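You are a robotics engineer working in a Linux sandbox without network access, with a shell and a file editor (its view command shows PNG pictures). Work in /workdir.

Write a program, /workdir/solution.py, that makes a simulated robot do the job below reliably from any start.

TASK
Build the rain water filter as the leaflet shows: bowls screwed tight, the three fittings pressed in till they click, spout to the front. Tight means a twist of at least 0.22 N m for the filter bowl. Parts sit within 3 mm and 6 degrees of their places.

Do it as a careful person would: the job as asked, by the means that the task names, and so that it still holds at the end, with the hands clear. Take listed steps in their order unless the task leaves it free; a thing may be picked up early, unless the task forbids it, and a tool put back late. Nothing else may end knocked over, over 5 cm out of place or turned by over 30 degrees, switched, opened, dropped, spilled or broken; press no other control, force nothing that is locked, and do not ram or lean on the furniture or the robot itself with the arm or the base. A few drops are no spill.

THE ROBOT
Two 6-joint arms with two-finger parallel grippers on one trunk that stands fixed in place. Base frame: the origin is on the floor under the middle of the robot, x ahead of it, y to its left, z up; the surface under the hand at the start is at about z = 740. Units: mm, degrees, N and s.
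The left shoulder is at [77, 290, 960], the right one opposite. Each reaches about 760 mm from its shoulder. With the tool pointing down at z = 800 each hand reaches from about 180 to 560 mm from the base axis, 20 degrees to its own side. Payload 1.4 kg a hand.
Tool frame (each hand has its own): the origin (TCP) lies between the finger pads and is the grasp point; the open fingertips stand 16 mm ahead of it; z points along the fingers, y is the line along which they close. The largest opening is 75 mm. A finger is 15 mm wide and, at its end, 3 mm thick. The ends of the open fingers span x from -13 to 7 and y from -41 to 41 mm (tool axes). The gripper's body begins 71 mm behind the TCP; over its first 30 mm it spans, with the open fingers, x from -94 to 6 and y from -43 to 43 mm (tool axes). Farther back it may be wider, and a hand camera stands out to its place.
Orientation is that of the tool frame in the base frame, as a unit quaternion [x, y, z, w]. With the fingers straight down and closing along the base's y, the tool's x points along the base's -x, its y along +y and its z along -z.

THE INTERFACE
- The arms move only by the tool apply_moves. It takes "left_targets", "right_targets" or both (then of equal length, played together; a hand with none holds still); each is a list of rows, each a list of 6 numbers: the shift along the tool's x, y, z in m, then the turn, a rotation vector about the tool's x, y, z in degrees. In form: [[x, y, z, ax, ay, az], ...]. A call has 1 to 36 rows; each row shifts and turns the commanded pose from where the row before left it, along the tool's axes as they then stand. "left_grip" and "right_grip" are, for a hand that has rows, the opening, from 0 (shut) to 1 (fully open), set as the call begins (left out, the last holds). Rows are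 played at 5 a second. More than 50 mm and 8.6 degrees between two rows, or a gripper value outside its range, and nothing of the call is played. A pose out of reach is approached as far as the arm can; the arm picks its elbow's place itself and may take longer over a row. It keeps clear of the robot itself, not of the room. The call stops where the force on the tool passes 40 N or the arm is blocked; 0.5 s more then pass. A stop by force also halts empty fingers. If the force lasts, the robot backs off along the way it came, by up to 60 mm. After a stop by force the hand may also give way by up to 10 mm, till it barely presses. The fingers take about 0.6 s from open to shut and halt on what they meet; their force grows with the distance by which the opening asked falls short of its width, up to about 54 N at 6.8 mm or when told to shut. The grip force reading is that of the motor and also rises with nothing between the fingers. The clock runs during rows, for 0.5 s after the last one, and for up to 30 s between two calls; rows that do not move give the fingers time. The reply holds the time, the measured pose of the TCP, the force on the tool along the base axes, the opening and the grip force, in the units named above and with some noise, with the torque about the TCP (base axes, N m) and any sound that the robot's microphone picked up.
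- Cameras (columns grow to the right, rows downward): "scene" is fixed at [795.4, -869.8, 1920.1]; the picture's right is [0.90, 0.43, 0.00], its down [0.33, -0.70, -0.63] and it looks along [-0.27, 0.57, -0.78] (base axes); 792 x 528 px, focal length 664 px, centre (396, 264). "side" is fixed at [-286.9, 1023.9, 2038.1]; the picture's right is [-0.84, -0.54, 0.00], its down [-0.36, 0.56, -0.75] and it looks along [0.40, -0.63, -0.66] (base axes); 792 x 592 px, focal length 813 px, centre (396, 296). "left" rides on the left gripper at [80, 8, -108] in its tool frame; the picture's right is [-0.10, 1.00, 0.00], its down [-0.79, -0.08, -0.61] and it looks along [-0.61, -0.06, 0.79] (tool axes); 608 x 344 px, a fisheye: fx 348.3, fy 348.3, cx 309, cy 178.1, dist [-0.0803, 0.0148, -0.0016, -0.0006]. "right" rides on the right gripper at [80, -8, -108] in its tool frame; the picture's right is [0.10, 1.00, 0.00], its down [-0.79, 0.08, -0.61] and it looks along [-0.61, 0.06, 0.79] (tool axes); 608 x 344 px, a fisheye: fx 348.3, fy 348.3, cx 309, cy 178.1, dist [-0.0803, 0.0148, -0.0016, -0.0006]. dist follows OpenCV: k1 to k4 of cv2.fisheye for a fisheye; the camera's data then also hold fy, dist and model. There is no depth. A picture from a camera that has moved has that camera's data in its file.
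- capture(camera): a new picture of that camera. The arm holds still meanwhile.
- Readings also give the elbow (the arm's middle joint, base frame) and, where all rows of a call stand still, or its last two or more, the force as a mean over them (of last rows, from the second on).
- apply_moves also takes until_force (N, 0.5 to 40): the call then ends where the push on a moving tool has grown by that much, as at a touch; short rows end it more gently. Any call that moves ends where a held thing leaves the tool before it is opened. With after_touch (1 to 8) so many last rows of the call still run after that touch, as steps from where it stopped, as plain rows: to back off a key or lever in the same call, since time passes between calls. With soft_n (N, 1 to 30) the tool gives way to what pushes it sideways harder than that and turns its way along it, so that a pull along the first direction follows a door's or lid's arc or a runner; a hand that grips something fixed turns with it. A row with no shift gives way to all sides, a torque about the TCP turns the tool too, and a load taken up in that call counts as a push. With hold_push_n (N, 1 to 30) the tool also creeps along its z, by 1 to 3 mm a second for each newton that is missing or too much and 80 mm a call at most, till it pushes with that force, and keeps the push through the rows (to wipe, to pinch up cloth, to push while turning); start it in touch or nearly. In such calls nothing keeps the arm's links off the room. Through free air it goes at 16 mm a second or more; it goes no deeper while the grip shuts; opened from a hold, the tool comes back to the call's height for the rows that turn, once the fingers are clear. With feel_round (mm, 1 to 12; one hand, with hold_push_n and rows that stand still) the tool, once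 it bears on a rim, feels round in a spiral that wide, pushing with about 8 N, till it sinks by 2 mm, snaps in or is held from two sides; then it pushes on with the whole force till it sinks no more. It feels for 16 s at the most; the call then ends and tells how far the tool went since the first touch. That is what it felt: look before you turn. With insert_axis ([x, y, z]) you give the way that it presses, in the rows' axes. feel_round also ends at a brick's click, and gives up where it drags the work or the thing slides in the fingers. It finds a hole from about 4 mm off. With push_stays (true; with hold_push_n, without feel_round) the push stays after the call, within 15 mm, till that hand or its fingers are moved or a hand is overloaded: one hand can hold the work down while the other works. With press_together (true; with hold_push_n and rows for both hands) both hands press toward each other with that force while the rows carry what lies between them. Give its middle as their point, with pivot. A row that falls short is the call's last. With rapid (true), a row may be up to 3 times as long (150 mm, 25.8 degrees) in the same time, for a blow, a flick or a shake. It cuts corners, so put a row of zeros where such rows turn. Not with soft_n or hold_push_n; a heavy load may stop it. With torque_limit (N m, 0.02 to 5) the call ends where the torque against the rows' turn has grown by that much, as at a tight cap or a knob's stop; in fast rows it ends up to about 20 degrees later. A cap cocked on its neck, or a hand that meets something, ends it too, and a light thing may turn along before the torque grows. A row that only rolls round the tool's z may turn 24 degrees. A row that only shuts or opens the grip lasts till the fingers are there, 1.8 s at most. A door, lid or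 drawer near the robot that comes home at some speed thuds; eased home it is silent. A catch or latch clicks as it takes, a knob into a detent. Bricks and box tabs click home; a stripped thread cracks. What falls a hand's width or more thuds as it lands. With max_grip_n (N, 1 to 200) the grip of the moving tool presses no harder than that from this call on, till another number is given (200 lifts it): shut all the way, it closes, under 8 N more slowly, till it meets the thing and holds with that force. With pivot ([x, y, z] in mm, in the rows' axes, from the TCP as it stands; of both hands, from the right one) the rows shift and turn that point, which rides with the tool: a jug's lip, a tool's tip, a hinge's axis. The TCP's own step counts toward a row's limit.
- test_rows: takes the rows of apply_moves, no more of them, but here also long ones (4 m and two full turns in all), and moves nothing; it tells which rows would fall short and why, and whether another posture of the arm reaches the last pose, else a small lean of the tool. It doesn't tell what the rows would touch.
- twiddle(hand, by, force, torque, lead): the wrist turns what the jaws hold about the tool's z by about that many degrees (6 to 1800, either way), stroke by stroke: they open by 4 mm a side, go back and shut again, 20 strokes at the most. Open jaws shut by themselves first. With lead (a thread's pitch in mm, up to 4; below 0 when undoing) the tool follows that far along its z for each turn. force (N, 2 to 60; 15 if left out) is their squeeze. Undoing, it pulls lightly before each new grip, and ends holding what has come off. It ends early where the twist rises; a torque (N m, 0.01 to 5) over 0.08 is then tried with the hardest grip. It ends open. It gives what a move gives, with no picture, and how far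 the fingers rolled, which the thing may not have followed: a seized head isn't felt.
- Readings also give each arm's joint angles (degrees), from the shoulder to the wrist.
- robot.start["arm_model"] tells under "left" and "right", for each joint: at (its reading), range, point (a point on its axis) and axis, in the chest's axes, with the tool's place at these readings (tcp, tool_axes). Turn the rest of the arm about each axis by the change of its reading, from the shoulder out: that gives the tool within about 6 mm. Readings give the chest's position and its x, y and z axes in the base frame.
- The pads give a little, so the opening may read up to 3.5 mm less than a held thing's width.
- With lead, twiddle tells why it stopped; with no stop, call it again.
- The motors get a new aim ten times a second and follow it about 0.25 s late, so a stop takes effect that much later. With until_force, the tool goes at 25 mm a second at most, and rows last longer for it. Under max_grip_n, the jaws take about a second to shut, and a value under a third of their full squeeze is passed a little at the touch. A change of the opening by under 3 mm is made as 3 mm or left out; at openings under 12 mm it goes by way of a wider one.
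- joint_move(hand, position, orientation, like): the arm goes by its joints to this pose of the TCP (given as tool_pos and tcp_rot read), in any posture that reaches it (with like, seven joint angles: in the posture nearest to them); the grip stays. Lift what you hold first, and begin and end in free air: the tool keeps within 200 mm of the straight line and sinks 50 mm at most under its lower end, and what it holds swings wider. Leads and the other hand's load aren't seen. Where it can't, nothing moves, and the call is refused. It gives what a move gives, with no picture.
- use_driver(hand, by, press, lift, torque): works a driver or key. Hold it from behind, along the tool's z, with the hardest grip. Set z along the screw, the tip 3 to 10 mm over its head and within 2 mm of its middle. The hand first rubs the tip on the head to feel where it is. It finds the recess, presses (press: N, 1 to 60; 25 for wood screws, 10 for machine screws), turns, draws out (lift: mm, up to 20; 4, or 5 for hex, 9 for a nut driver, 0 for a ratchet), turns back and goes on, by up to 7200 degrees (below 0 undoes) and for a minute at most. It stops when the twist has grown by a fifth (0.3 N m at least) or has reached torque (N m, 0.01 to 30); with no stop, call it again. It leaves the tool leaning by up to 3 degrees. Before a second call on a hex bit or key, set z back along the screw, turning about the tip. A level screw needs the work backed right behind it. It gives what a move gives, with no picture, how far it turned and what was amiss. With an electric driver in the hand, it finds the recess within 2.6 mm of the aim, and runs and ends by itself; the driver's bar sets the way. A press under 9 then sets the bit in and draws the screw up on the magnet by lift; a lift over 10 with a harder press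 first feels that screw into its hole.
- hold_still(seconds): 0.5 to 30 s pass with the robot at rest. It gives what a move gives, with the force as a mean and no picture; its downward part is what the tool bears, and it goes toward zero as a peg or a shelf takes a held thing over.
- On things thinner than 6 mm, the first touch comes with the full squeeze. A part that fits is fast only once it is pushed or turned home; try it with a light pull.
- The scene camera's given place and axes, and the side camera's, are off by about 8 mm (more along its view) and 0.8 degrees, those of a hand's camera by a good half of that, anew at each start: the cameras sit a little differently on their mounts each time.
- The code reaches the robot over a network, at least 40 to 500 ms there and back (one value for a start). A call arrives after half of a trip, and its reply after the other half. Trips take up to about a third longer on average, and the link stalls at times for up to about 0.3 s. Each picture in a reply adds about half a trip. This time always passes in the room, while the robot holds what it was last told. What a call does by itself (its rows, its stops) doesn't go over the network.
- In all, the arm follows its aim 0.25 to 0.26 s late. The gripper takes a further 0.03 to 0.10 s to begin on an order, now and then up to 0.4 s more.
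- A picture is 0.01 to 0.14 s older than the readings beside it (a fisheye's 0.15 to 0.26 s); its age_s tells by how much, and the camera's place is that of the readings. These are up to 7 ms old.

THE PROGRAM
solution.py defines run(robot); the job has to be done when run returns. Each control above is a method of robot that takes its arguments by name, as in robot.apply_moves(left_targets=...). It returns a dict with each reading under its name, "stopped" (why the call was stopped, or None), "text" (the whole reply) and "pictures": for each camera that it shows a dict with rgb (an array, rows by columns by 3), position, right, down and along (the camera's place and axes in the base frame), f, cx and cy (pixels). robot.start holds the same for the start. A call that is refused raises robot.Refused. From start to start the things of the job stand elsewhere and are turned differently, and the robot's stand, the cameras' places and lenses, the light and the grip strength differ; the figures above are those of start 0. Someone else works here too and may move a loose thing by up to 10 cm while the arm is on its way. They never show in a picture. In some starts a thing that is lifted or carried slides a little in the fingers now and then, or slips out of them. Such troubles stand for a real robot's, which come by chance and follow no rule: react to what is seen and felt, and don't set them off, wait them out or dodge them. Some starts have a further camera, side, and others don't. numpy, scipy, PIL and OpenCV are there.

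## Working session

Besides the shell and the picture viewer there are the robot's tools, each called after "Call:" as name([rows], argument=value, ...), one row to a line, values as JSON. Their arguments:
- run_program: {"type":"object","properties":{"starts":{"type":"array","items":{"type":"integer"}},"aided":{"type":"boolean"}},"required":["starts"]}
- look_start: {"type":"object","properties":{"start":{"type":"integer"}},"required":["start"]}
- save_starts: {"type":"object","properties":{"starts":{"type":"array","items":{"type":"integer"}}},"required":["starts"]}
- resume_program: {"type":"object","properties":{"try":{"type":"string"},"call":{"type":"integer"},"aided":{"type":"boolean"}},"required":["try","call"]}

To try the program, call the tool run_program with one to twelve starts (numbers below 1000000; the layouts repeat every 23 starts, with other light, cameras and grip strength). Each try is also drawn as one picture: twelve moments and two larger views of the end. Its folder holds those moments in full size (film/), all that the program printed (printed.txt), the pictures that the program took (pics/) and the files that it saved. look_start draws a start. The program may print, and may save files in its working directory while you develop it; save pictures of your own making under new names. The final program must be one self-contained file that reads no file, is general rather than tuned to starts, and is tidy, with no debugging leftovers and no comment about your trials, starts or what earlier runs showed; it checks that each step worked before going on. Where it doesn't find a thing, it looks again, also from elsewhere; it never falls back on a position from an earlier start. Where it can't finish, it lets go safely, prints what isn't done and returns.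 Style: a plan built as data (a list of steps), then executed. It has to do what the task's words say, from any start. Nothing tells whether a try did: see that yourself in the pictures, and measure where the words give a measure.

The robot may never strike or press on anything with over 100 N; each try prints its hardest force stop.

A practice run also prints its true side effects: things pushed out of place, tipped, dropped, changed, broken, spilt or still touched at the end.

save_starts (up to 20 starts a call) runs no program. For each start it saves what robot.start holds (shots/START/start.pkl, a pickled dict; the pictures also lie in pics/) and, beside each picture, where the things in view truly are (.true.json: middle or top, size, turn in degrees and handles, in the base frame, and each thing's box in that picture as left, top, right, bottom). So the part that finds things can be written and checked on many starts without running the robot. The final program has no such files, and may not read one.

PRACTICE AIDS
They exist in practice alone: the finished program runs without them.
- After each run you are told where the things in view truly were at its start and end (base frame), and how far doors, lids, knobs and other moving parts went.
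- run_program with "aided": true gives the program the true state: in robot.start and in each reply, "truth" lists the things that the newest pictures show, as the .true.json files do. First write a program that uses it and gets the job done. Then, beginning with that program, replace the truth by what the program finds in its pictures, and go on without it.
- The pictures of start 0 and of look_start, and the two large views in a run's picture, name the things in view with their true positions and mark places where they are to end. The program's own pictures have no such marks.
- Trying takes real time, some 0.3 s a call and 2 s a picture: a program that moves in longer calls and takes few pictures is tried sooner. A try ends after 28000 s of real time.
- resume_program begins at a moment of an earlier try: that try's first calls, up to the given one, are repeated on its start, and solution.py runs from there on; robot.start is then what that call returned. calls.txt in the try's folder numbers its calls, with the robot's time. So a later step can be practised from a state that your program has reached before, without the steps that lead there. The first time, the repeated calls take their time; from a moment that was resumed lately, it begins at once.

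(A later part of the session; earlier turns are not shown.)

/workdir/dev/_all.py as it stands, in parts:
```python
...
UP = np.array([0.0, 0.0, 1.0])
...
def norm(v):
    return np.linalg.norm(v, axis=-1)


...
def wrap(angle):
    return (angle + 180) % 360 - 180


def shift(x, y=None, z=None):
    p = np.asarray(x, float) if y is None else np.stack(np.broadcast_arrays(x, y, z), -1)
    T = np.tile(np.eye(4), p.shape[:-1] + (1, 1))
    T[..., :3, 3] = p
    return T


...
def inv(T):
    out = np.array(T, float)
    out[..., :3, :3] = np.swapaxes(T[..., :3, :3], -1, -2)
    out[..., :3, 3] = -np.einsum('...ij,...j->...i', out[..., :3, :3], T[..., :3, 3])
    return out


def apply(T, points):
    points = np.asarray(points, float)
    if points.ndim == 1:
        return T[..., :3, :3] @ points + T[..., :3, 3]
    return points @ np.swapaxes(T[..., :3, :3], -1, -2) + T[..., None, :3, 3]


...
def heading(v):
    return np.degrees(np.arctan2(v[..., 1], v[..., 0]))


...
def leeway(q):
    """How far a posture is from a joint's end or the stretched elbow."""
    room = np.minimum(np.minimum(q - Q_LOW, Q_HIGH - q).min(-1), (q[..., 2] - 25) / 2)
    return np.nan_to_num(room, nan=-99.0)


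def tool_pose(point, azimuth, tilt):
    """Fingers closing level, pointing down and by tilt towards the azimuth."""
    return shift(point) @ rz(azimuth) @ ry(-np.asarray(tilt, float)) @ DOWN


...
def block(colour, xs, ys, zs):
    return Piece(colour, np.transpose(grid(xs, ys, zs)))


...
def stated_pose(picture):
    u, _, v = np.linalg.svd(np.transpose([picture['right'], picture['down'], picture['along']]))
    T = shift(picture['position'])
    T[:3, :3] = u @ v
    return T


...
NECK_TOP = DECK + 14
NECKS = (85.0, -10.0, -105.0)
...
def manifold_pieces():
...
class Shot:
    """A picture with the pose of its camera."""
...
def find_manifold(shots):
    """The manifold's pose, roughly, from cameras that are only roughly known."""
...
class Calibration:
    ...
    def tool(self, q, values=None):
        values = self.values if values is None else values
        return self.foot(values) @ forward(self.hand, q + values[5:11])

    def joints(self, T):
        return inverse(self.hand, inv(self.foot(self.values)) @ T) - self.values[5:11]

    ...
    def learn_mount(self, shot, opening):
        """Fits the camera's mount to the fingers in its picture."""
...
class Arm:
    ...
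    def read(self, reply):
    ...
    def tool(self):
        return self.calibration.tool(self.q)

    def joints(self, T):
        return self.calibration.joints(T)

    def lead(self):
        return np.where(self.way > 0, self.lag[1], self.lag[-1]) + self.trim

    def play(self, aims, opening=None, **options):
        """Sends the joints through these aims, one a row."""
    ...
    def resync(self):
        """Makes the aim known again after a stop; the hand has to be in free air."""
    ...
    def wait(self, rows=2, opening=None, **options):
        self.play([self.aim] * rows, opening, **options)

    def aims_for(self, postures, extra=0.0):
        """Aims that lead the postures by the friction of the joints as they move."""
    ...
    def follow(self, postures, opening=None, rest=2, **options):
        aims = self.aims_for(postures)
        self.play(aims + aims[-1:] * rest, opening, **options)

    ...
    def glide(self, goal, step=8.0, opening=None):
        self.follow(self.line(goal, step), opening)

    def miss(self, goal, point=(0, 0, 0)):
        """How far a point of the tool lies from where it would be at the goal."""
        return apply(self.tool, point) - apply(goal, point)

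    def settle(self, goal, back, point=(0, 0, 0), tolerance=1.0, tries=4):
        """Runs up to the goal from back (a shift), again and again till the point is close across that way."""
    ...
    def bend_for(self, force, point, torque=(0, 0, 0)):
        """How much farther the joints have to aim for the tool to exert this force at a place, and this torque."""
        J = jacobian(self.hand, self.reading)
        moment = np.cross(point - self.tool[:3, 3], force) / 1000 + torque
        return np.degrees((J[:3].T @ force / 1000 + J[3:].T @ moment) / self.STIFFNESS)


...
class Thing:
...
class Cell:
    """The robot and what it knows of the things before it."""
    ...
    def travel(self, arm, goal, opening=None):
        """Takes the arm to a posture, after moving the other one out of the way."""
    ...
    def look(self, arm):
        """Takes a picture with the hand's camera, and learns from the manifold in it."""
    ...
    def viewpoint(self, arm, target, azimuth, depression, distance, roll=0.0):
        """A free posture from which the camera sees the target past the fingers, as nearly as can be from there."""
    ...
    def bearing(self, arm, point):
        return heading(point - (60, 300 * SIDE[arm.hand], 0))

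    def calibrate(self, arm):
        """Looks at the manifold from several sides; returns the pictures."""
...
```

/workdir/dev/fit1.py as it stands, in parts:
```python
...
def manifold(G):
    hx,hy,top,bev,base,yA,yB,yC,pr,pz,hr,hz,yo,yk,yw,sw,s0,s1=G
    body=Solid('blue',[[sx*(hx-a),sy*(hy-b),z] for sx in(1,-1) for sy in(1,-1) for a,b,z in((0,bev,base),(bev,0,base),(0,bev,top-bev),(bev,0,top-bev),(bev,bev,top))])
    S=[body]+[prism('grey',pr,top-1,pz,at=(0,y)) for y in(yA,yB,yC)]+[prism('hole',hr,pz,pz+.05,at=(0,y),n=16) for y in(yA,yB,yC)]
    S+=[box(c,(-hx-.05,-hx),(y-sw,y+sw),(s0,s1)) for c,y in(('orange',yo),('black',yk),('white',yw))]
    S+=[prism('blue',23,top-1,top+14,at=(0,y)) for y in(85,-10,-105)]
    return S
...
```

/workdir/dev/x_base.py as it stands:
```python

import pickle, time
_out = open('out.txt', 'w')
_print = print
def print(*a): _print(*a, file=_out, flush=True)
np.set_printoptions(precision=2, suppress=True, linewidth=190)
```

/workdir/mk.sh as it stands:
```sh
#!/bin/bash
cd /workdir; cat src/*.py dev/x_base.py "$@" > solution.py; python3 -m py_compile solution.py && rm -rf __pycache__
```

View /workdir/v/a.png

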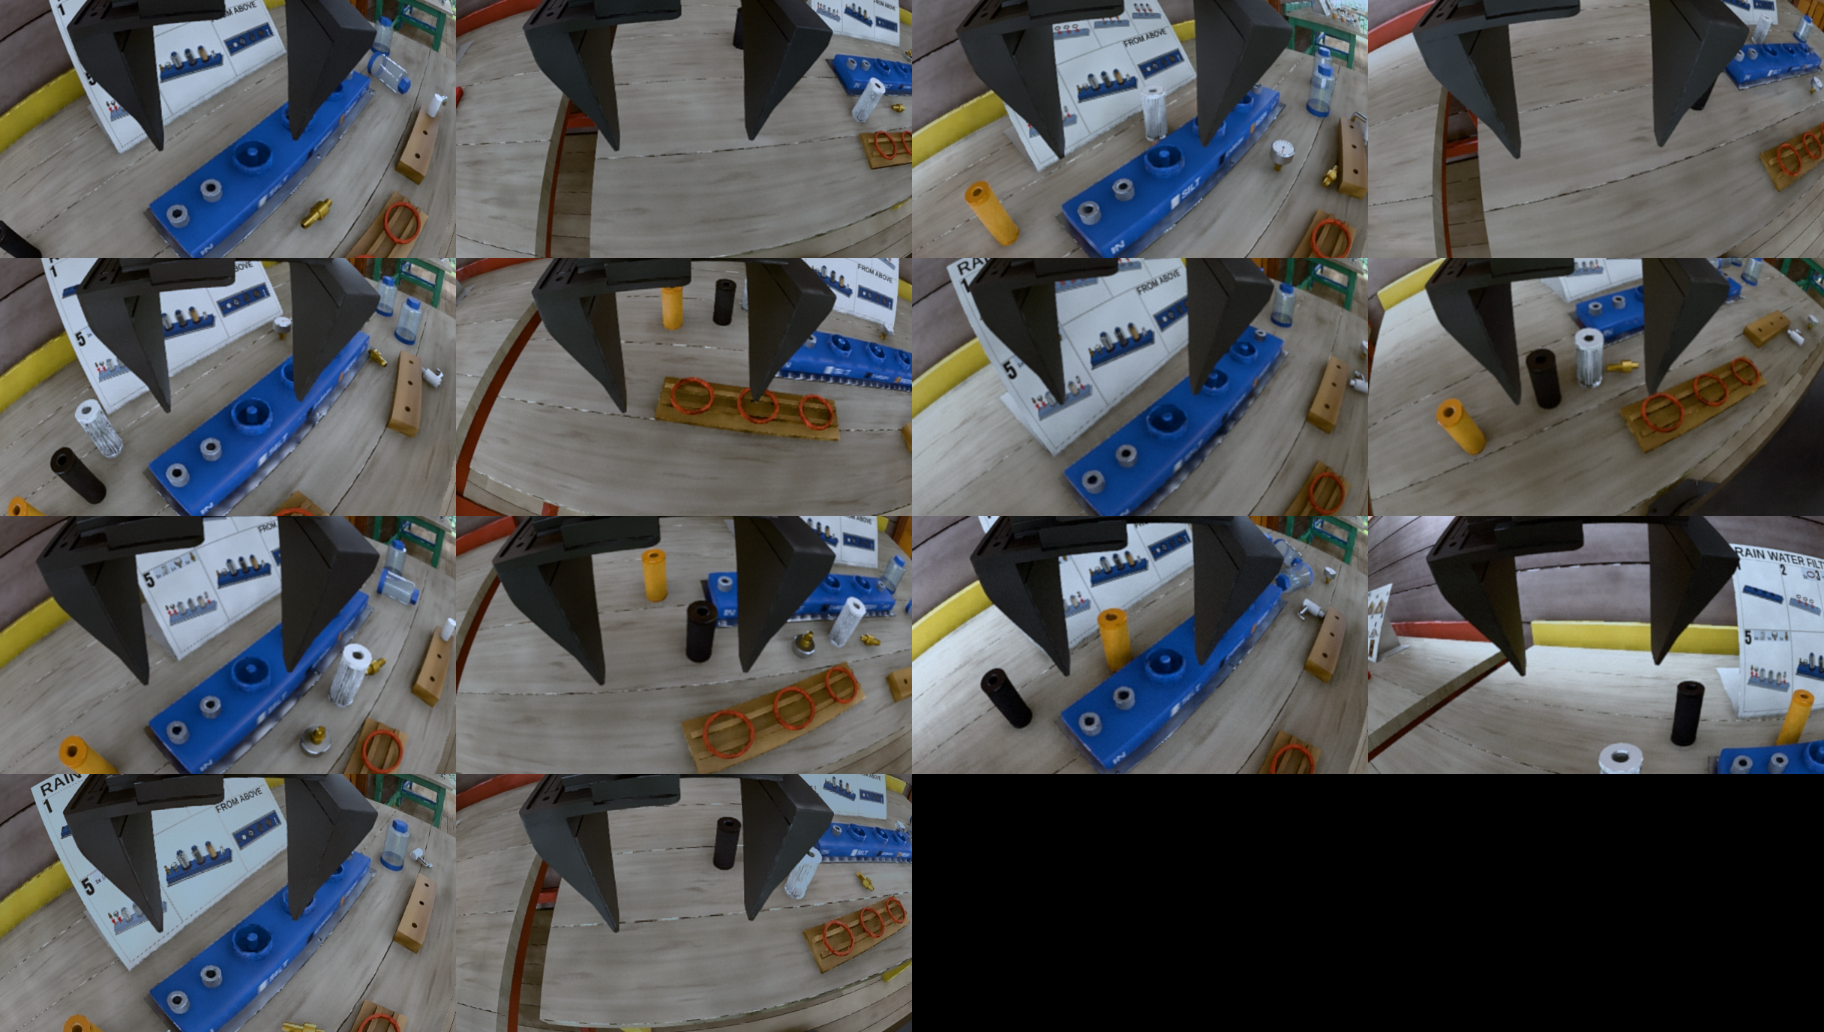

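```bash
cd /workdir; cat > dev/e_phys.py <<'E'
import types
class Spy:
    def __init__(s,r): s.r=r;s.log=[]
    def __getattr__(s,n): return getattr(s.r,n)
    def capture(s,**k):
        s.cap=s.r.capture(**k);return s.cap
    def apply_moves(s,**k):
        s.last=s.r.apply_moves(**k);t=s.last['text']
        for l in t.splitlines():
            if not l.startswith(('time','left_','right_','chest')):print('   TEXT',l[:200])
        return s.last
def K(pieces): return types.SimpleNamespace(pieces=pieces,balls=np.array([[0,0,20,20.]]))
def setup(robot,hands):
    cell=Cell(Spy(robot))
    M=find_manifold([Shot(p,stated_pose(p),[]) for p in robot.start['pictures'].values()])
    M=shift(490+50*round((M[0,3]-490)/50),10+50*round((M[1,3]-10)/50),740)
    cell.manifold=Thing(K(manifold_pieces()),M)
    cell.unknown=[([block('',(-300,300),(-700,700),(0,100)),block('',(125,400),(-300,200),(0,290))],M)]
    for h in hands:
        arm=cell.arms[h]
        arm.calibration.learn_mount(Shot(robot.start['pictures'][arm.hand],None,arm.tints),75.)
        cell.calibrate(arm)
    cell.unknown=[([block('',(140,400),(-300,200),(0,290))],M)]
    return cell
def truth(cell,name,near=None,cams=('scene','side')):
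    T=[t for c in cams for t in cell.robot.capture(camera=c)['truth'] if t['name']==name]
    if not T:return None
    return min(T,key=lambda t:norm(np.array(t['centre'])[:2]-near[:2]) if near is not None else 0)
def tell(cell,name,near,cams):
    t=truth(cell,name,near,cams);print('  TRUTH',name,t and (np.array(t['centre'])-near,t['size'],'yaw',t['yaw'],'tilt',t['tilt']))
def state(a,tag,ref=None,point=(0,0,0)):
    print(tag,apply(a.tool,point)-(0 if ref is None else ref),'F',a.force,'T',a.torque,'o',a.opening)
def tilt_for(a,p,az,lo=0,room=10):
    for t in range(lo,70,5):
        if min(leeway(a.joints(tool_pose(p+UP*d,az,t))) for d in(0,50))>room:return t
def hover(cell,a,T,opening=None,up=50,stop=12,point=(0,0,0),tol=.8):
    cell.travel(a,a.joints(shift(0,0,up)@T),opening);a.settle(shift(0,0,stop)@T,(0,0,20),point,tol)
def feel(a,T,beyond,step=3,limit=3.5,point=(0,0,0),show=False):
    z=a.tool[2,3]-T[2,3]
    while z>-beyond:
        z-=step;G=shift(0,0,z)@T;a.follow([a.joints(shift(0,0,step/2)@G),a.joints(G)],rest=1)
        m=a.miss(G,point)
        if show:print('   feel',round(z,1),m,a.force)
        if m[2]>limit:
            a.trim[:]=0;a.play([a.q+a.lead()*.5]*2);return True
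    return False
def push(a,f,point,torque=(0,0,0),q=None):
    q=a.q if q is None else q
    a.play([q+a.lead()+a.bend_for(np.array([0,0,-f]),apply(a.tool,point),torque)]*3)
def peek(cell,a,p,dep=35,dist=170):
    q=cell.viewpoint(a,p,cell.bearing(a,p),dep,dist)
    cell.travel(a,q);return cell.look(a)
E
cat > dev/e7.py <<'E'
def run(robot):
    cell=setup(robot,['left']);a=cell.arms['left'];M=cell.manifold.pose
    rings=sorted([np.array(t['centre'],float) for t in robot.start['truth'] if t['name']=='rubber seal'],key=lambda p:-p[1])
    for k,(c,y) in enumerate(zip(rings,NECKS)):
        c[2]=758.7;neck=apply(M,(0,y,NECK_TOP));t=tilt_for(a,neck,cell.bearing(a,neck),10);az=cell.bearing(a,c)
        side=1 if k!=1 else -1
        pinch=np.array([3,side*26.25,13.]) if k<2 else np.array([2,0,11.])
        G=tool_pose(c,az,t)@shift(-pinch);print('RING',k,'tilt',t)
        hover(cell,a,G,20 if k<2 else 72,point=pinch)
        print(feel(a,G,6 if k<2 else -1,show=True));state(a,'down',c,pinch);cell.look(a)
        a.wait(6,0 if k<2 else 56);state(a,'shut',c,pinch);grasp=inv(a.tool)@shift(c)
        a.glide(shift(0,0,50)@a.tool);state(a,'up',c,pinch);cell.look(a);tell(cell,'rubber seal',apply(a.tool,grasp[:3,3]),['left'])
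        pt=grasp[:3,3];G=tool_pose(neck+UP*2.75,cell.bearing(a,neck),t)@shift(-pt)
        hover(cell,a,G,point=pt,tol=.6,stop=8);cell.look(a);state(a,'hover',neck,pt);tell(cell,'rubber seal',neck,['left'])
        print(feel(a,G,16,show=True,point=pt));state(a,'down',neck,pt);cell.look(a);tell(cell,'rubber seal',neck,['left'])
        a.wait(5,14 if k<2 else 70);cell.look(a);tell(cell,'rubber seal',neck,['left'])
        a.glide(shift(0,0,40)@a.tool);a.wait(3,75);peek(cell,a,neck);tell(cell,'rubber seal',neck,['left'])
    for k,(name,y) in enumerate(zip(('pleated cartridge','carbon cartridge'),NECKS)):
        c=np.array([t for t in robot.start['truth'] if t['name']==name][0]['centre'],float);c[2]=740
        c=np.array(truth(cell,name,c)['centre'],float);c[2]=740
        neck=apply(M,(0,y,NECK_TOP));t=max(tilt_for(a,p+UP*68,cell.bearing(a,p),10) for p in(neck,c));pinch=np.array([-4,0,2.])
        G=tool_pose(c+UP*68,cell.bearing(a,c),t)@shift(-pinch);print('CART',k,'tilt',t)
        hover(cell,a,G,75,up=60,stop=35);a.glide(G);state(a,'down',c,pinch);a.wait(7,0);state(a,'shut',c,pinch)
        grasp=inv(a.tool)@shift(c);pt=grasp[:3,3];pt[1]=0
        a.glide(shift(0,0,70)@a.tool);cell.look(a);tell(cell,name,apply(a.tool@grasp,(0,0,41)),['left'])
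        G=tool_pose(neck+[2.5*k,0,0],cell.bearing(a,neck),t)@shift(-pt)
        hover(cell,a,G,point=pt,tol=.7,stop=10,up=35);cell.look(a);state(a,'hover',neck,pt);tell(cell,name,neck+UP*41,['left'])
        print(feel(a,G,30,show=True,point=pt));state(a,'down',neck,pt)
        for f in(4,8,12):push(a,f,pt);state(a,'push %d'%f,neck,pt)
        push(a,0,pt);a.wait(5,75);a.glide(shift(0,0,45)@a.tool);cell.look(a);tell(cell,name,neck+UP*41,['left','scene'])
E
./mk.sh dev/e_phys.py dev/e7.py
```

```text
(no output)
```

Call:
run_program(starts=[13], aided=true)

```text
start 13: the program ran to its end; ended at 349 s after 197 calls; force stops 0; side effects: none; picture: runs/012_start13/film.png
truly, at the start (base frame, mm): rubber seal middle [292.0, 122.0, 759.0], turned -87.0 degrees; pleated cartridge middle [538.0, 212.0, 781.0], turned 41.0 degrees; rubber seal middle [297.0, 32.0, 759.0], turned -87.0 degrees; carbon cartridge middle [630.0, 287.0, 781.0], turned 23.0 degrees; rubber seal middle [302.0, -58.0, 759.0], turned -87.0 degrees; resin cartridge middle [435.0, 291.0, 781.0], turned 178.0 degrees; filter bowl middle [544.0, -361.0, 789.0], turned -78.0 degrees; filter bowl middle [518.0, -472.0, 789.0], turned -86.0 degrees; filter bowl middle [439.0, -372.0, 789.0], turned -80.0 degrees; hose tail middle [371.0, -49.0, 750.0], turned 73.0 degrees; pressure gauge middle [561.0, -573.0, 760.0], turned -165.0 degrees; outlet spout middle [310.0, -301.0, 775.0], turned -28.0 degrees; seal rest middle [297.0, 32.0, 748.0], turned -87.0 degrees; fittings holder middle [317.0, -217.0, 751.0], turned -88.0 degrees
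truly, at the end (base frame, mm): rubber seal middle [490.0, -6.0, 775.0], turned -90.0 degrees; pleated cartridge middle [490.0, -5.0, 813.0], turned 15.0 degrees; rubber seal middle [490.0, -100.0, 775.0], turned -77.0 degrees; carbon cartridge middle [491.0, -100.0, 813.0], turned -19.0 degrees; rubber seal middle [307.0, -67.0, 759.0], turned -89.0 degrees; resin cartridge middle [435.0, 291.0, 781.0], turned 178.0 degrees; filter bowl middle [544.0, -361.0, 789.0], turned -78.0 degrees; filter bowl middle [518.0, -472.0, 789.0], turned -86.0 degrees; filter bowl middle [439.0, -372.0, 789.0], turned -80.0 degrees; hose tail middle [371.0, -49.0, 750.0], turned 73.0 degrees; pressure gauge middle [561.0, -573.0, 760.0], turned -165.0 degrees; outlet spout middle [310.0, -301.0, 775.0], turned -28.0 degrees; leaflet middle [712.0, -153.0, 873.0], turned -92.0 degrees; fittings holder middle [317.0, -217.0, 751.0], turned -88.0 degrees; seal rest middle [297.0, 32.0, 748.0], turned -87.0 degrees
```

```bash
cd /workdir; cat runs/012_start13/out.txt | cut -c1-150; ls runs/012_start13/pics/*left.png | xargs -n1 basename | tr '\n' ' '
```

```text
   TEXT right joints allow a turn about the tool's z of: [120.0, -120.0]
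   TEXT left joints allow a turn about the tool's z of: [170.0, -70.0]
   TEXT left joints allow a turn about the tool's z of: [110.0, -120.0]
   TEXT left joints allow a turn about the tool's z of: [200.0, -40.0]
   TEXT left joints allow a turn about the tool's z of: [120.0, -110.0]
   TEXT left joints allow a turn about the tool's z of: [160.0, -80.0]
   TEXT left joints allow a turn about the tool's z of: [150.0, -80.0]
RING 0 tilt 15
   TEXT left joints allow a turn about the tool's z of: [130.0, -110.0]
   TEXT left joints allow a turn about the tool's z of: [80.0, 0.0]
   TEXT left joints allow a turn about the tool's z of: [80.0, 0.0]
   feel 7.7 [-0.07 -0.59 -1.7 ] [1.1 0.8 3.5]
   TEXT left hand out of reach, approached as far as the arm can: row 2 (row 2: the arm would meet the robot's body; short by 3.0 mm and 1.0 degrees)
   TEXT left joints allow a turn about the tool's z of: [80.0, 0.0]
   feel 4.7 [ 0.82 -0.72  1.09] [-0.4  0.7  2.6]
   TEXT left joints allow a turn about the tool's z of: [80.0, 0.0]
   feel 1.7 [ 1.03 -1.12  3.95] [1.2 0.4 3.6]
   TEXT left joints allow a turn about the tool's z of: [90.0, -10.0]
True
down [ 1.04 -1.16  6.04] F [ 1.3 -0.2 -0.1] T [ 0.   -0.03 -0.04] o 20.3
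   TEXT left joints allow a turn about the tool's z of: [90.0, -10.0]
shut [ 1.42 -0.84  6.15] F [ 0.41  0.54 -0.06] T [-0.07 -0.04 -0.05] o 2.3
   TEXT left joints allow a turn about the tool's z of: [130.0, -110.0]
up [ 3.91 -3.25 62.36] F [-0.98 -0.85 -4.59] T [-0.08 -0.01  0.06] o 2.3
  TRUTH rubber seal (array([ 2.55, -0.86,  0.83]), [58.0, 58.0, 6.0], 'yaw', -92.0, 'tilt', 0)
   TEXT left joints allow a turn about the tool's z of: [120.0, -110.0]
   TEXT left joints allow a turn about the tool's z of: [120.0, -110.0]
   TEXT left joints allow a turn about the tool's z of: [120.0, -110.0]
   TEXT left joints allow a turn about the tool's z of: [120.0, -110.0]
   TEXT left joints allow a turn about the tool's z of: [120.0, -110.0]
hover [ 0.41 -0.73 12.23] F [0.61 0.14 2.79] T [ 0.05  0.1  -0.09] o 2.3
  TRUTH rubber seal (array([ 1. ,  0. , 11.2]), [58.0, 58.0, 6.0], 'yaw', -90.0, 'tilt', 2)
   TEXT left joints allow a turn about the tool's z of: [120.0, -110.0]
   feel 6.6 [-0.01  0.    0.2 ] [1.5 0.3 2.6]
   TEXT left joints allow a turn about the tool's z of: [120.0, -110.0]
   feel 3.6 [ 1.17 -0.63  2.23] [0.7 0.  3.9]
   TEXT left joints allow a turn about the tool's z of: [120.0, -110.0]
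   feel 0.6 [-1.14 -1.16 -0.78] [ 2.  -0.9  2.6]
   TEXT left joints allow a turn about the tool's z of: [120.0, -110.0]
   feel -2.4 [-0.83 -1.09  0.42] [0.6 0.6 3.1]
   TEXT left joints allow a turn about the tool's z of: [120.0, -110.0]
   feel -5.4 [-0.39 -0.93  1.95] [-0.1  1.3  2.9]
   TEXT left joints allow a turn about the tool's z of: [120.0, -110.0]
   feel -8.4 [-0.2  -1.75  3.93] [ 4.  -2.6  5.8]
   TEXT left joints allow a turn about the tool's z of: [120.0, -110.0]
True
down [-0.77 -1.87 -1.03] F [-7.2  6.1  0.2] T [-0.05 -0.01  0.01] o 2.3
  TRUTH rubber seal (array([ 0. , -1. , -2.8]), [58.0, 58.0, 6.0], 'yaw', -90.0, 'tilt', 3)
   TEXT left joints allow a turn about the tool's z of: [120.0, -110.0]
  TRUTH rubber seal (array([  0. ,  -1. , -11.8]), [58.0, 58.0, 6.0], 'yaw', -90.0, 'tilt', 0)
   TEXT left joints allow a turn about the tool's z of: [120.0, -110.0]
   TEXT left joints allow a turn about the tool's z of: [120.0, -110.0]
   TEXT left joints allow a turn about the tool's z of: [130.0, -110.0]
  TRUTH rubber seal (array([  0. ,  -1. , -11.8]), [58.0, 58.0, 6.0], 'yaw', -90.0, 'tilt', 0)
RING 1 tilt 30
   TEXT left joints allow a turn about the tool's z of: [120.0, -120.0]
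   TEXT left joints allow a turn about the tool's z of: [120.0, -40.0]
   TEXT left joints allow a turn about the tool's z of: [120.0, -40.0]
   TEXT left joints allow a turn about the tool's z of: [120.0, -40.0]
   feel 9.0 [-1.38  1.33 -0.66] [-0.5  2.1  3.2]
   TEXT left joints allow a turn about the tool's z of: [120.0, -40.0]
   feel 6.0 [-1.26  1.01 -0.35] [1.2 0.5 3.8]
   TEXT left joints allow a turn about the tool's z of: [120.0, -40.0]
   feel 3.0 [-0.63  0.45  0.23] [0.6 1.2 3.4]
   TEXT left joints allow a turn about the tool's z of: [120.0, -40.0]
   feel -0.0 [-0.68  0.17  2.47] [0.1 0.9 6.5]
   TEXT left joints allow a turn about the tool's z of: [120.0, -40.0]
   feel -3.0 [-0.76 -0.11  5.07] [-0.1  2.6  9.4]
   TEXT left joints allow a turn about the tool's z of: [120.0, -120.0]
True
down [-0.51 -0.24  3.17] F [ 3.  -2.4  1.3] T [0.08 0.15 0.02] o 20.3
   TEXT left joints allow a turn about the tool's z of: [120.0, -120.0]
shut [-1.69 -1.74  3.33] F [ 2.71 -1.97  1.21] T [ 0.06  0.11 -0.01] o 2.9
   TEXT left joints allow a turn about the tool's z of: [120.0, -120.0]
up [ 0.03 -3.23 59.71] F [-0.82 -1.09 -4.86] T [-0.04 -0.05  0.08] o 2.9
  TRUTH rubber seal (array([-0.86, -3.25,  1.22]), [58.0, 58.0, 6.0], 'yaw', -83.0, 'tilt', 1)
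   TEXT left joints allow a turn about the tool's z of: [120.0, -120.0]
   TEXT left joints allow a turn about the tool's z of: [120.0, -120.0]
   TEXT left joints allow a turn about the tool's z of: [120.0, -120.0]
   TEXT left joints allow a turn about the tool's z of: [120.0, -120.0]
hover [ 0.49 -0.36 12.35] F [1.09 0.27 3.24] T [ 0.07  0.07 -0.07] o 2.7
  TRUTH rubber seal (array([ 0. , -3. , 12.2]), [58.0, 58.0, 6.0], 'yaw', -78.0, 'tilt', 1)
   TEXT left joints allow a turn about the tool's z of: [120.0, -120.0]
   feel 6.4 [-1.39  0.8  -0.84] [-1.3  1.1  4. ]
   TEXT left joints allow a turn about the tool's z of: [120.0, -120.0]
   feel 3.4 [-1.7   1.41 -3.77] [-4.5  5.5  2.1]
   TEXT left joints allow a turn about the tool's z of: [120.0, -120.0]
   feel 0.4 [-1.67  1.25 -0.96] [-6.   6.1  3.5]
   TEXT left joints allow a turn about the tool's z of: [120.0, -120.0]
   feel -2.6 [-1.36  1.11  2.06] [-2.9  3.6  5.7]
   TEXT left joints allow a turn about the tool's z of: [120.0, -120.0]
   feel -5.6 [-1.3   0.75  5.  ] [0.  1.2 6. ]
   TEXT left joints allow a turn about the tool's z of: [120.0, -120.0]
True
down [-0.55  1.18  3.75] F [ 6.5 -4.7  2.4] T [0.09 0.02 0.07] o 2.7
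  TRUTH rubber seal (array([-2. , -1. ,  3.2]), [58.0, 58.0, 6.0], 'yaw', -77.0, 'tilt', 2)
   TEXT left joints allow a turn about the tool's z of: [120.0, -120.0]
  TRUTH rubber seal (array([  0. ,   0. , -11.8]), [58.0, 58.0, 6.0], 'yaw', -77.0, 'tilt', 0)
   TEXT left joints allow a turn about the tool's z of: [120.0, -120.0]
   TEXT left joints allow a turn about the tool's z of: [120.0, -120.0]
   TEXT left joints allow a turn about the tool's z of: [130.0, -110.0]
  TRUTH rubber seal (array([  0. ,   0. , -11.8]), [58.0, 58.0, 6.0], 'yaw', -77.0, 'tilt', 0)
RING 2 tilt 45
   TEXT left joints allow a turn about the tool's z of: [70.0, -20.0]
   TEXT left joints allow a turn about the tool's z of: [50.0, -20.0]
   TEXT left joints allow a turn about the tool's z of: [50.0, -20.0]
   TEXT left joints allow a turn about the tool's z of: [50.0, -20.0]
   feel 8.5 [-0.46  0.51 -0.7 ] [1.1 0.8 3.8]
   TEXT left joints allow a turn about the tool's z of: [50.0, -20.0]
   feel 5.5 [-1.03 -0.13 -1.14] [ 0.9 -0.3  3.4]
   TEXT left joints allow a turn about the tool's z of: [50.0, -20.0]
   feel 2.5 [-1.17  0.38 -1.25] [ 0.4 -1.2  5.1]
   TEXT left joints allow a turn about the tool's z of: [70.0, -30.0]
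   feel -0.5 [ 0.07 -0.64  0.45] [-4.3  4.3  2.7]
False
down [ 0.08 -0.64 -0.08] F [-4.3  4.3  2.7] T [0.06 0.06 0.03] o 72.0
   TEXT left joints allow a turn about the tool's z of: [90.0, -30.0]
shut [ 1.73 -3.01  0.82] F [-3.38  4.19  3.54] T [0.08 0.03 0.06] o 56.0
   TEXT left joints allow a turn about the tool's z of: [120.0, -120.0]
up [ 3.16 -4.91 58.35] F [-0.63 -0.16 -4.6 ] T [-0.08 -0.09  0.07] o 56.0
  TRUTH rubber seal (array([  3.62,  -7.22, -56.83]), [58.0, 58.0, 6.0], 'yaw', -89.0, 'tilt', 0)
   TEXT left joints allow a turn about the tool's z of: [120.0, -110.0]
   TEXT left joints allow a turn about the tool's z of: [120.0, -110.0]
   TEXT left joints allow a turn about the tool's z of: [120.0, -110.0]
   TEXT left joints allow a turn about the tool's z of: [120.0, -110.0]
hover [ 0.41  0.17 11.29] F [ 1.22 -0.37  3.29] T [ 0.09  0.07 -0.09] o 56.0
  TRUTH rubber seal (array([  0. ,  95. , -11.8]), [58.0, 58.0, 6.0], 'yaw', -77.0, 'tilt', 0)
   TEXT left joints allow a turn about the tool's z of: [120.0, -110.0]
   feel 5.5 [-0.06  0.8  -1.51] [-9.5 12.   1.8]
   TEXT left joints allow a turn about the tool's z of: [120.0, -110.0]
   feel 2.5 [-0.46  0.95 -2.26] [-6.2  8.5  2.9]
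   TEXT left joints allow a turn about the tool's z of: [120.0, -110.0]
   feel -0.5 [-0.37  0.51 -2.38] [0.1 0.1 4. ]
   TEXT left joints allow a turn about the tool's z of: [120.0, -110.0]
   feel -3.5 [-1.02  1.93 -4.32] [-9.7 11.1  1.9]
   TEXT left joints allow a turn about the tool's z of: [120.0, -110.0]
   feel -6.5 [-0.14  0.42 -0.62] [-6.2  8.6  2.5]
   TEXT left joints allow a turn about the tool's z of: [120.0, -110.0]
   feel -9.5 [-0.31  0.37 -0.31] [-7.1 10.   2. ]
   TEXT left joints allow a turn about the tool's z of: [120.0, -110.0]
   feel -12.5 [ 0.77 -1.97  2.66] [0.5 0.7 3.5]
   TEXT left joints allow a turn about the tool's z of: [120.0, -110.0]
   feel -15.5 [ 0.7  -2.14  5.35] [0.8 0.6 5.2]
   TEXT left joints allow a turn about the tool's z of: [120.0, -110.0]
True
down [ 1.1  -1.57 -6.38] F [-2.6  3.9  0.8] T [ 0.   -0.05  0.04] o 56.0
  TRUTH rubber seal (array([  0. ,  95. , -11.8]), [58.0, 58.0, 6.0], 'yaw', -77.0, 'tilt', 0)
   TEXT left joints allow a turn about the tool's z of: [120.0, -110.0]
  TRUTH rubber seal (array([  0. ,  95. , -11.8]), [58.0, 58.0, 6.0], 'yaw', -77.0, 'tilt', 0)
   TEXT left joints allow a turn about the tool's z of: [120.0, -110.0]
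   TEXT left joints allow a turn about the tool's z of: [120.0, -110.0]
   TEXT left joints allow a turn about the tool's z of: [130.0, -110.0]
  TRUTH rubber seal (array([  0. ,  95. , -11.8]), [58.0, 58.0, 6.0], 'yaw', -77.0, 'tilt', 0)
CART 0 tilt 20
   TEXT left joints allow a turn about the tool's z of: [120.0, -120.0]
   TEXT left joints allow a turn about the tool's z of: [120.0, -120.0]
   TEXT left joints allow a turn about the tool's z of: [120.0, -120.0]
   TEXT left joints allow a turn about the tool's z of: [120.0, -120.0]
   TEXT left joints allow a turn about the tool's z of: [120.0, -120.0]
   TEXT left joints allow a turn about the tool's z of: [120.0, -120.0]
down [ 0.99 -0.51 69.36] F [0.23 0.42 3.04] T [-0.09  0.11  0.  ] o 75.0
   TEXT left joints allow a turn about the tool's z of: [120.0, -120.0]
shut [-0.34 -0.07 67.06] F [0.91 0.43 4.03] T [-0.05  0.21  0.03] o 34.5
   TEXT left joints allow a turn about the tool's z of: [120.0, -120.0]
  TRUTH pleated cartridge (array([-0.63, -0.86, -0.86]), [36.0, 36.0, 82.0], 'yaw', 40.0, 'tilt', 0)
   TEXT left joints allow a turn about the tool's z of: [120.0, -120.0]
   TEXT left joints allow a turn about the tool's z of: [120.0, -120.0]
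   TEXT left joints allow a turn about the tool's z of: [120.0, -120.0]
hover [-0.25 -0.41 10.2 ] F [0.53 0.6  2.81] T [ 0.01  0.08 -0.06] o 34.5
  TRUTH pleated cartridge (array([ 0. ,  0. , 11.2]), [36.0, 36.0, 82.0], 'yaw', 14.0, 'tilt', 0)
   TEXT left joints allow a turn about the tool's z of: [120.0, -120.0]
   feel 7.2 [-0.12 -0.41  0.9 ] [0.6 1.  3.2]
   TEXT left joints allow a turn about the tool's z of: [120.0, -120.0]
   feel 4.2 [-0.78  0.07 -0.1 ] [-1.6  1.7  2.7]
   TEXT left joints allow a turn about the tool's z of: [120.0, -120.0]
   feel 1.2 [-0.44 -0.43  0.51] [1.5 0.3 2.6]
   TEXT left joints allow a turn about the tool's z of: [120.0, -120.0]
   feel -1.8 [-0.42 -0.4   0.02] [2.1 0.6 3.2]
   TEXT left joints allow a turn about the tool's z of: [120.0, -120.0]
   feel -4.8 [ 0.54 -0.98 -0.29] [-0.4  0.4  3.6]
   TEXT left joints allow a turn about the tool's z of: [120.0, -120.0]
   feel -7.8 [ 0.27 -0.94  0.  ] [0.2 0.9 2.6]
   TEXT left joints allow a turn about the tool's z of: [120.0, -120.0]
   feel -10.8 [ 0.1  -1.09  0.5 ] [ 1.  -0.5  3.6]
   TEXT left joints allow a turn about the tool's z of: [120.0, -120.0]
   feel -13.8 [ 0.01 -0.92  0.21] [1.5 0.4 3.5]
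   TEXT left joints allow a turn about the tool's z of: [120.0, -120.0]
   feel -16.8 [-0.14 -1.07  1.3 ] [ 0.7 -0.4  4.6]
   TEXT left joints allow a turn about the tool's z of: [120.0, -120.0]
   feel -19.8 [-0.03 -0.49  3.91] [-1.7 -0.1  5.1]
   TEXT left joints allow a turn about the tool's z of: [120.0, -120.0]
True
down [  0.26   0.43 -15.32] F [-8.7  5.9 -0.4] T [-0.01 -0.07 -0.05] o 34.5
   TEXT left joints allow a turn about the tool's z of: [120.0, -120.0]
push 4 [ -0.18  -0.94 -16.7 ] F [ 0.49 -1.07  6.62] T [ 0.17  0.24 -0.13] o 34.5
   TEXT left joints allow a turn about the tool's z of: [120.0, -120.0]
push 8 [ -0.86  -1.24 -18.46] F [-0.56 -0.39 11.4 ] T [ 0.22  0.23 -0.06] o 34.5
   TEXT left joints allow a turn about the tool's z of: [120.0, -120.0]
push 12 [ -1.85  -1.42 -19.85] F [-4.23  2.6  14.35] T [ 0.23  0.21 -0.13] o 34.5
   TEXT left joints allow a turn about the tool's z of: [120.0, -120.0]
   TEXT left joints allow a turn about the tool's z of: [120.0, -120.0]
   TEXT left joints allow a turn about the tool's z of: [120.0, -120.0]
  TRUTH pleated cartridge (array([  0. ,   0. , -14.8]), [36.0, 36.0, 82.0], 'yaw', 15.0, 'tilt', 0)
CART 1 tilt 35
   TEXT left joints allow a turn about the tool's z of: [120.0, -120.0]
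   TEXT left joints allow a turn about the tool's z of: [120.0, -120.0]
   TEXT left joints allow a turn about the tool's z of: [120.0, -120.0]
   TEXT left joints allow a turn about the tool's z of: [120.0, -120.0]
down [-0.81  0.05 67.56] F [ 0.35 -0.69  3.41] T [-0.06  0.12 -0.03] o 74.4
   TEXT left joints allow a turn about the tool's z of: [120.0, -120.0]
shut [-0.4   0.56 67.44] F [ 0.46 -1.02  4.26] T [-0.06  0.25  0.09] o 34.8
   TEXT left joints allow a turn about the tool's z of: [120.0, -120.0]
  TRUTH carbon cartridge (array([ 0.48, -2.59, -2.74]), [36.0, 36.0, 82.0], 'yaw', 23.0, 'tilt', 1)
   TEXT left joints allow a turn about the tool's z of: [120.0, -110.0]
   TEXT left joints allow a turn about the tool's z of: [120.0, -110.0]
   TEXT left joints allow a turn about the tool's z of: [120.0, -110.0]
   TEXT left joints allow a turn about the tool's z of: [120.0, -110.0]
   TEXT left joints allow a turn about the tool's z of: [120.0, -110.0]
   TEXT left joints allow a turn about the tool's z of: [120.0, -110.0]
hover [ 2.81  0.51 10.93] F [0.86 0.02 2.78] T [ 0.06  0.08 -0.12] o 34.8
  TRUTH carbon cartridge (array([ 4. ,  0. , 11.2]), [36.0, 36.0, 82.0], 'yaw', -19.0, 'tilt', 0)
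   TEXT left joints allow a turn about the tool's z of: [120.0, -110.0]
   feel 7.9 [-0.39  0.8   0.34] [0.1 1.6 2.8]
   TEXT left joints allow a turn about the tool's z of: [120.0, -110.0]
   feel 4.9 [ 0.45 -0.16  1.58] [0.7 0.8 2.9]
   TEXT left joints allow a turn about the tool's z of: [120.0, -110.0]
   feel 1.9 [-2.56  0.75 -0.67] [ 2.3 -0.8  4.2]
   TEXT left joints allow a turn about the tool's z of: [120.0, -110.0]
   feel -1.1 [-2.64  0.01  2.11] [0.3 0.2 4.3]
   TEXT left joints allow a turn about the tool's z of: [120.0, -120.0]
   feel -4.1 [-3.86  1.18 -1.91] [-3.6  1.9  1.5]
   TEXT left joints allow a turn about the tool's z of: [120.0, -120.0]
   feel -7.1 [-3.19  1.19 -1.51] [-0.4 -1.7  2.6]
   TEXT left joints allow a turn about the tool's z of: [120.0, -120.0]
   feel -10.1 [-3.05  0.91  0.08] [-1.  -0.1  2.6]
   TEXT left joints allow a turn about the tool's z of: [120.0, -120.0]
   feel -13.1 [-3.21  1.17  0.47] [-0.3 -0.9  3.1]
   TEXT left joints allow a turn about the tool's z of: [120.0, -120.0]
   feel -16.1 [-3.26  1.19  1.23] [-0.9  0.2  3.9]
   TEXT left joints allow a turn about the tool's z of: [120.0, -120.0]
   feel -19.1 [-3.04  0.71  3.23] [ 1.9 -3.9  6.5]
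   TEXT left joints allow a turn about the tool's z of: [120.0, -120.0]
   feel -22.1 [-2.89  0.57  6.02] [ 2.3 -3.6  7.7]
   TEXT left joints allow a turn about the tool's z of: [120.0, -120.0]
True
down [  0.17   1.55 -15.27] F [-1.7  1.2  2. ] T [ 0.02 -0.06  0.05] o 34.8
   TEXT left joints allow a turn about the tool's z of: [120.0, -120.0]
push 4 [ -1.47   0.22 -17.24] F [ 2.24 -3.76  8.17] T [0.14 0.03 0.04] o 34.8
   TEXT left joints allow a turn about the tool's z of: [120.0, -120.0]
push 8 [ -2.78  -0.11 -18.97] F [ 2.02 -4.   12.22] T [0.29 0.12 0.11] o 34.8
   TEXT left joints allow a turn about the tool's z of: [120.0, -120.0]
push 12 [ -4.91   0.   -21.34] F [ 2.15 -3.43 16.18] T [0.29 0.17 0.03] o 34.8
   TEXT left joints allow a turn about the tool's z of: [120.0, -120.0]
   TEXT left joints allow a turn about the tool's z of: [120.0, -120.0]
   TEXT left joints allow a turn about the tool's z of: [120.0, -120.0]
  TRUTH carbon cartridge (array([  1. ,   0. , -14.8]), [36.0, 36.0, 82.0], 'yaw', -19.0, 'tilt', 0)
000_left.png 004_left.png 006_left.png 009_left.png 012_left.png 014_left.png 017_left.png 026_left.png 030_left.png 031_left.png 040_left.png 041_left.png 050_left.png 051_left.png 054_left.png 055_left.png 061_left.png 062_left.png 075_left.png 079_left.png 080_left.png 087_left.png 088_left.png 096_left.png 097_left.png 099_left.png 100_left.png 105_left.png 106_left.png 116_left.png 119_left.png 120_left.png 126_left.png 127_left.png 139_left.png 140_left.png 142_left.png 143_left.png 147_left.png 148_left.png 161_left.png 162_left.png 166_left.png 167_left.png 187_left.png 188_left.png 199_left.png 200_left.png 208_left.png 209_left.png 230_left.png 231_left.png 
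```

```bash
cd /workdir; tail -3 runs/012_start13/calls.txt | cut -c1-150; sed -i "s/if not l.startswith(('time','left_','right_','chest')):/if not l.startswith(('time','left_','right_','chest','left joints','right joints')):/" dev/e_phys.py
python3 - <<'E'
s=open('/workdir/dev/e_phys.py').read()
s=s.replace("def setup(robot,hands):","def setup(robot,hands,M=None):")
s=s.replace("""    M=find_manifold([Shot(p,stated_pose(p),[]) for p in robot.start['pictures'].values()])
""","""    if M is None:M=find_manifold([Shot(p,stated_pose(p),[]) for p in robot.start['pictures'].values()])
    else:
        for a in cell.arms.values():a.resync()
""")
s=s.replace("block('',(-300,300),(-700,700),(0,100))","block('',(-300,300),(-700,700),(0,115))")
s=s.replace("Shot(robot.start['pictures'][arm.hand],None,arm.tints),75.)","Shot(robot.capture(camera=h)['pictures'][h],None,arm.tints),arm.opening)")
s=s.replace("def setup(","""class Start:
    def __init__(s,r): s.r=r;s.start=r.start if 'time' in r.start else r.hold_still(seconds=.5)
    def __getattr__(s,n): return getattr(s.r,n)
def setup(""").replace("Cell(Spy(robot))","Cell(Spy(Start(robot)))")
open('/workdir/dev/e_phys.py','w').write(s)
E
cat > dev/e8.py <<'E'
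def run(robot):
    cell=Cell(Spy(Start(robot)));a=cell.arms['left'];a.resync();a.glide(shift(-60,0,60)@a.tool)
    cell=setup(robot,['right'],shift(490,-90,740));a=cell.arms['right'];M=cell.manifold.pose
    name='filter bowl';c=np.array(truth(cell,name,np.array([439,-372,0]))['centre'],float);c[2]=740
    neck=apply(M,(0,-10,NECK_TOP));az=cell.bearing(a,neck);t=max(tilt_for(a,neck+UP*110,az,10),tilt_for(a,neck+UP*74,az+35,10));pinch=np.array([-4,0,2.])
    G=tool_pose(c+UP*74,cell.bearing(a,c)+20,t)@shift(-pinch);print('BOWL tilt',t)
    hover(cell,a,G,75,up=70,stop=45);a.glide(G);a.wait(7,0);state(a,'shut',c,pinch)
    pt=(inv(a.tool)@shift(c))[:3,3];pt[1]=0
    a.glide(shift(0,0,130)@a.tool);cell.look(a);tell(cell,name,apply(a.tool,pt)+UP*49.5,['right'])
    G=tool_pose(neck,az,t)@shift(-pt)
    cell.travel(a,a.joints(shift(0,0,95)@G));a.settle(shift(0,0,75)@G,(0,0,18),pt,1.5);a.glide(shift(0,0,35)@G);a.settle(shift(0,0,10)@G,(0,0,20),pt,.7)
    cell.look(a);state(a,'hover',neck,pt);tell(cell,name,neck+UP*49.5,['right'])
    print(feel(a,G,30,show=True,point=pt));state(a,'down',neck,pt);tell(cell,name,neck+UP*49.5,['right'])
    first=True;total=0
    for stroke in range(12):
        z=apply(a.tool,pt)[2]-neck[2] if first else z
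        P=lambda d:shift(0,0,z)@tool_pose(neck,az+d,t)@shift(-pt)
        d=0 if first else 35
        while d>-35:
            d-=7;qs=a.joints(np.array([P(d+3.5),P(d)]));ex=a.bend_for(np.array([0,0,-4.]),apply(a.tool,pt))
            aims=a.aims_for(qs,ex);a.play(aims+aims[-1:]*2)
            lag=wrap(heading(a.tool[:3,1])-heading(P(d)[:3,1]));z=.5*z+.5*(apply(a.tool,pt)[2]-neck[2]+1.5)
            if abs(a.torque[2])>.22 or d==-35 or stroke<1:print(' ',d,'lag %.1f'%lag,apply(a.tool,pt)-neck,a.force,a.torque)
            if abs(a.torque[2])>.5:tell(cell,name,neck+UP*49.5,['right'])
            if abs(a.torque[2])>2.2:break
        first=False;tight=abs(a.torque[2])>2.2
        a.play([a.q]*2);a.wait(4,75);tell(cell,name,neck+UP*49.5,['right']);z=truth(cell,name,neck,['right'])['centre'][2]-49.5-neck[2]
        if tight:break
        a.follow(a.joints(np.array([P(e) for e in np.linspace(d,35,12)])));a.wait(6,0)
    a.wait(4,75);a.glide(shift(0,0,60)@a.tool);cell.look(a)
E
./mk.sh dev/e_phys.py dev/e8.py
```

```text
195 348.4 s capture
196 348.8 s capture
197 349.2 s capture
```

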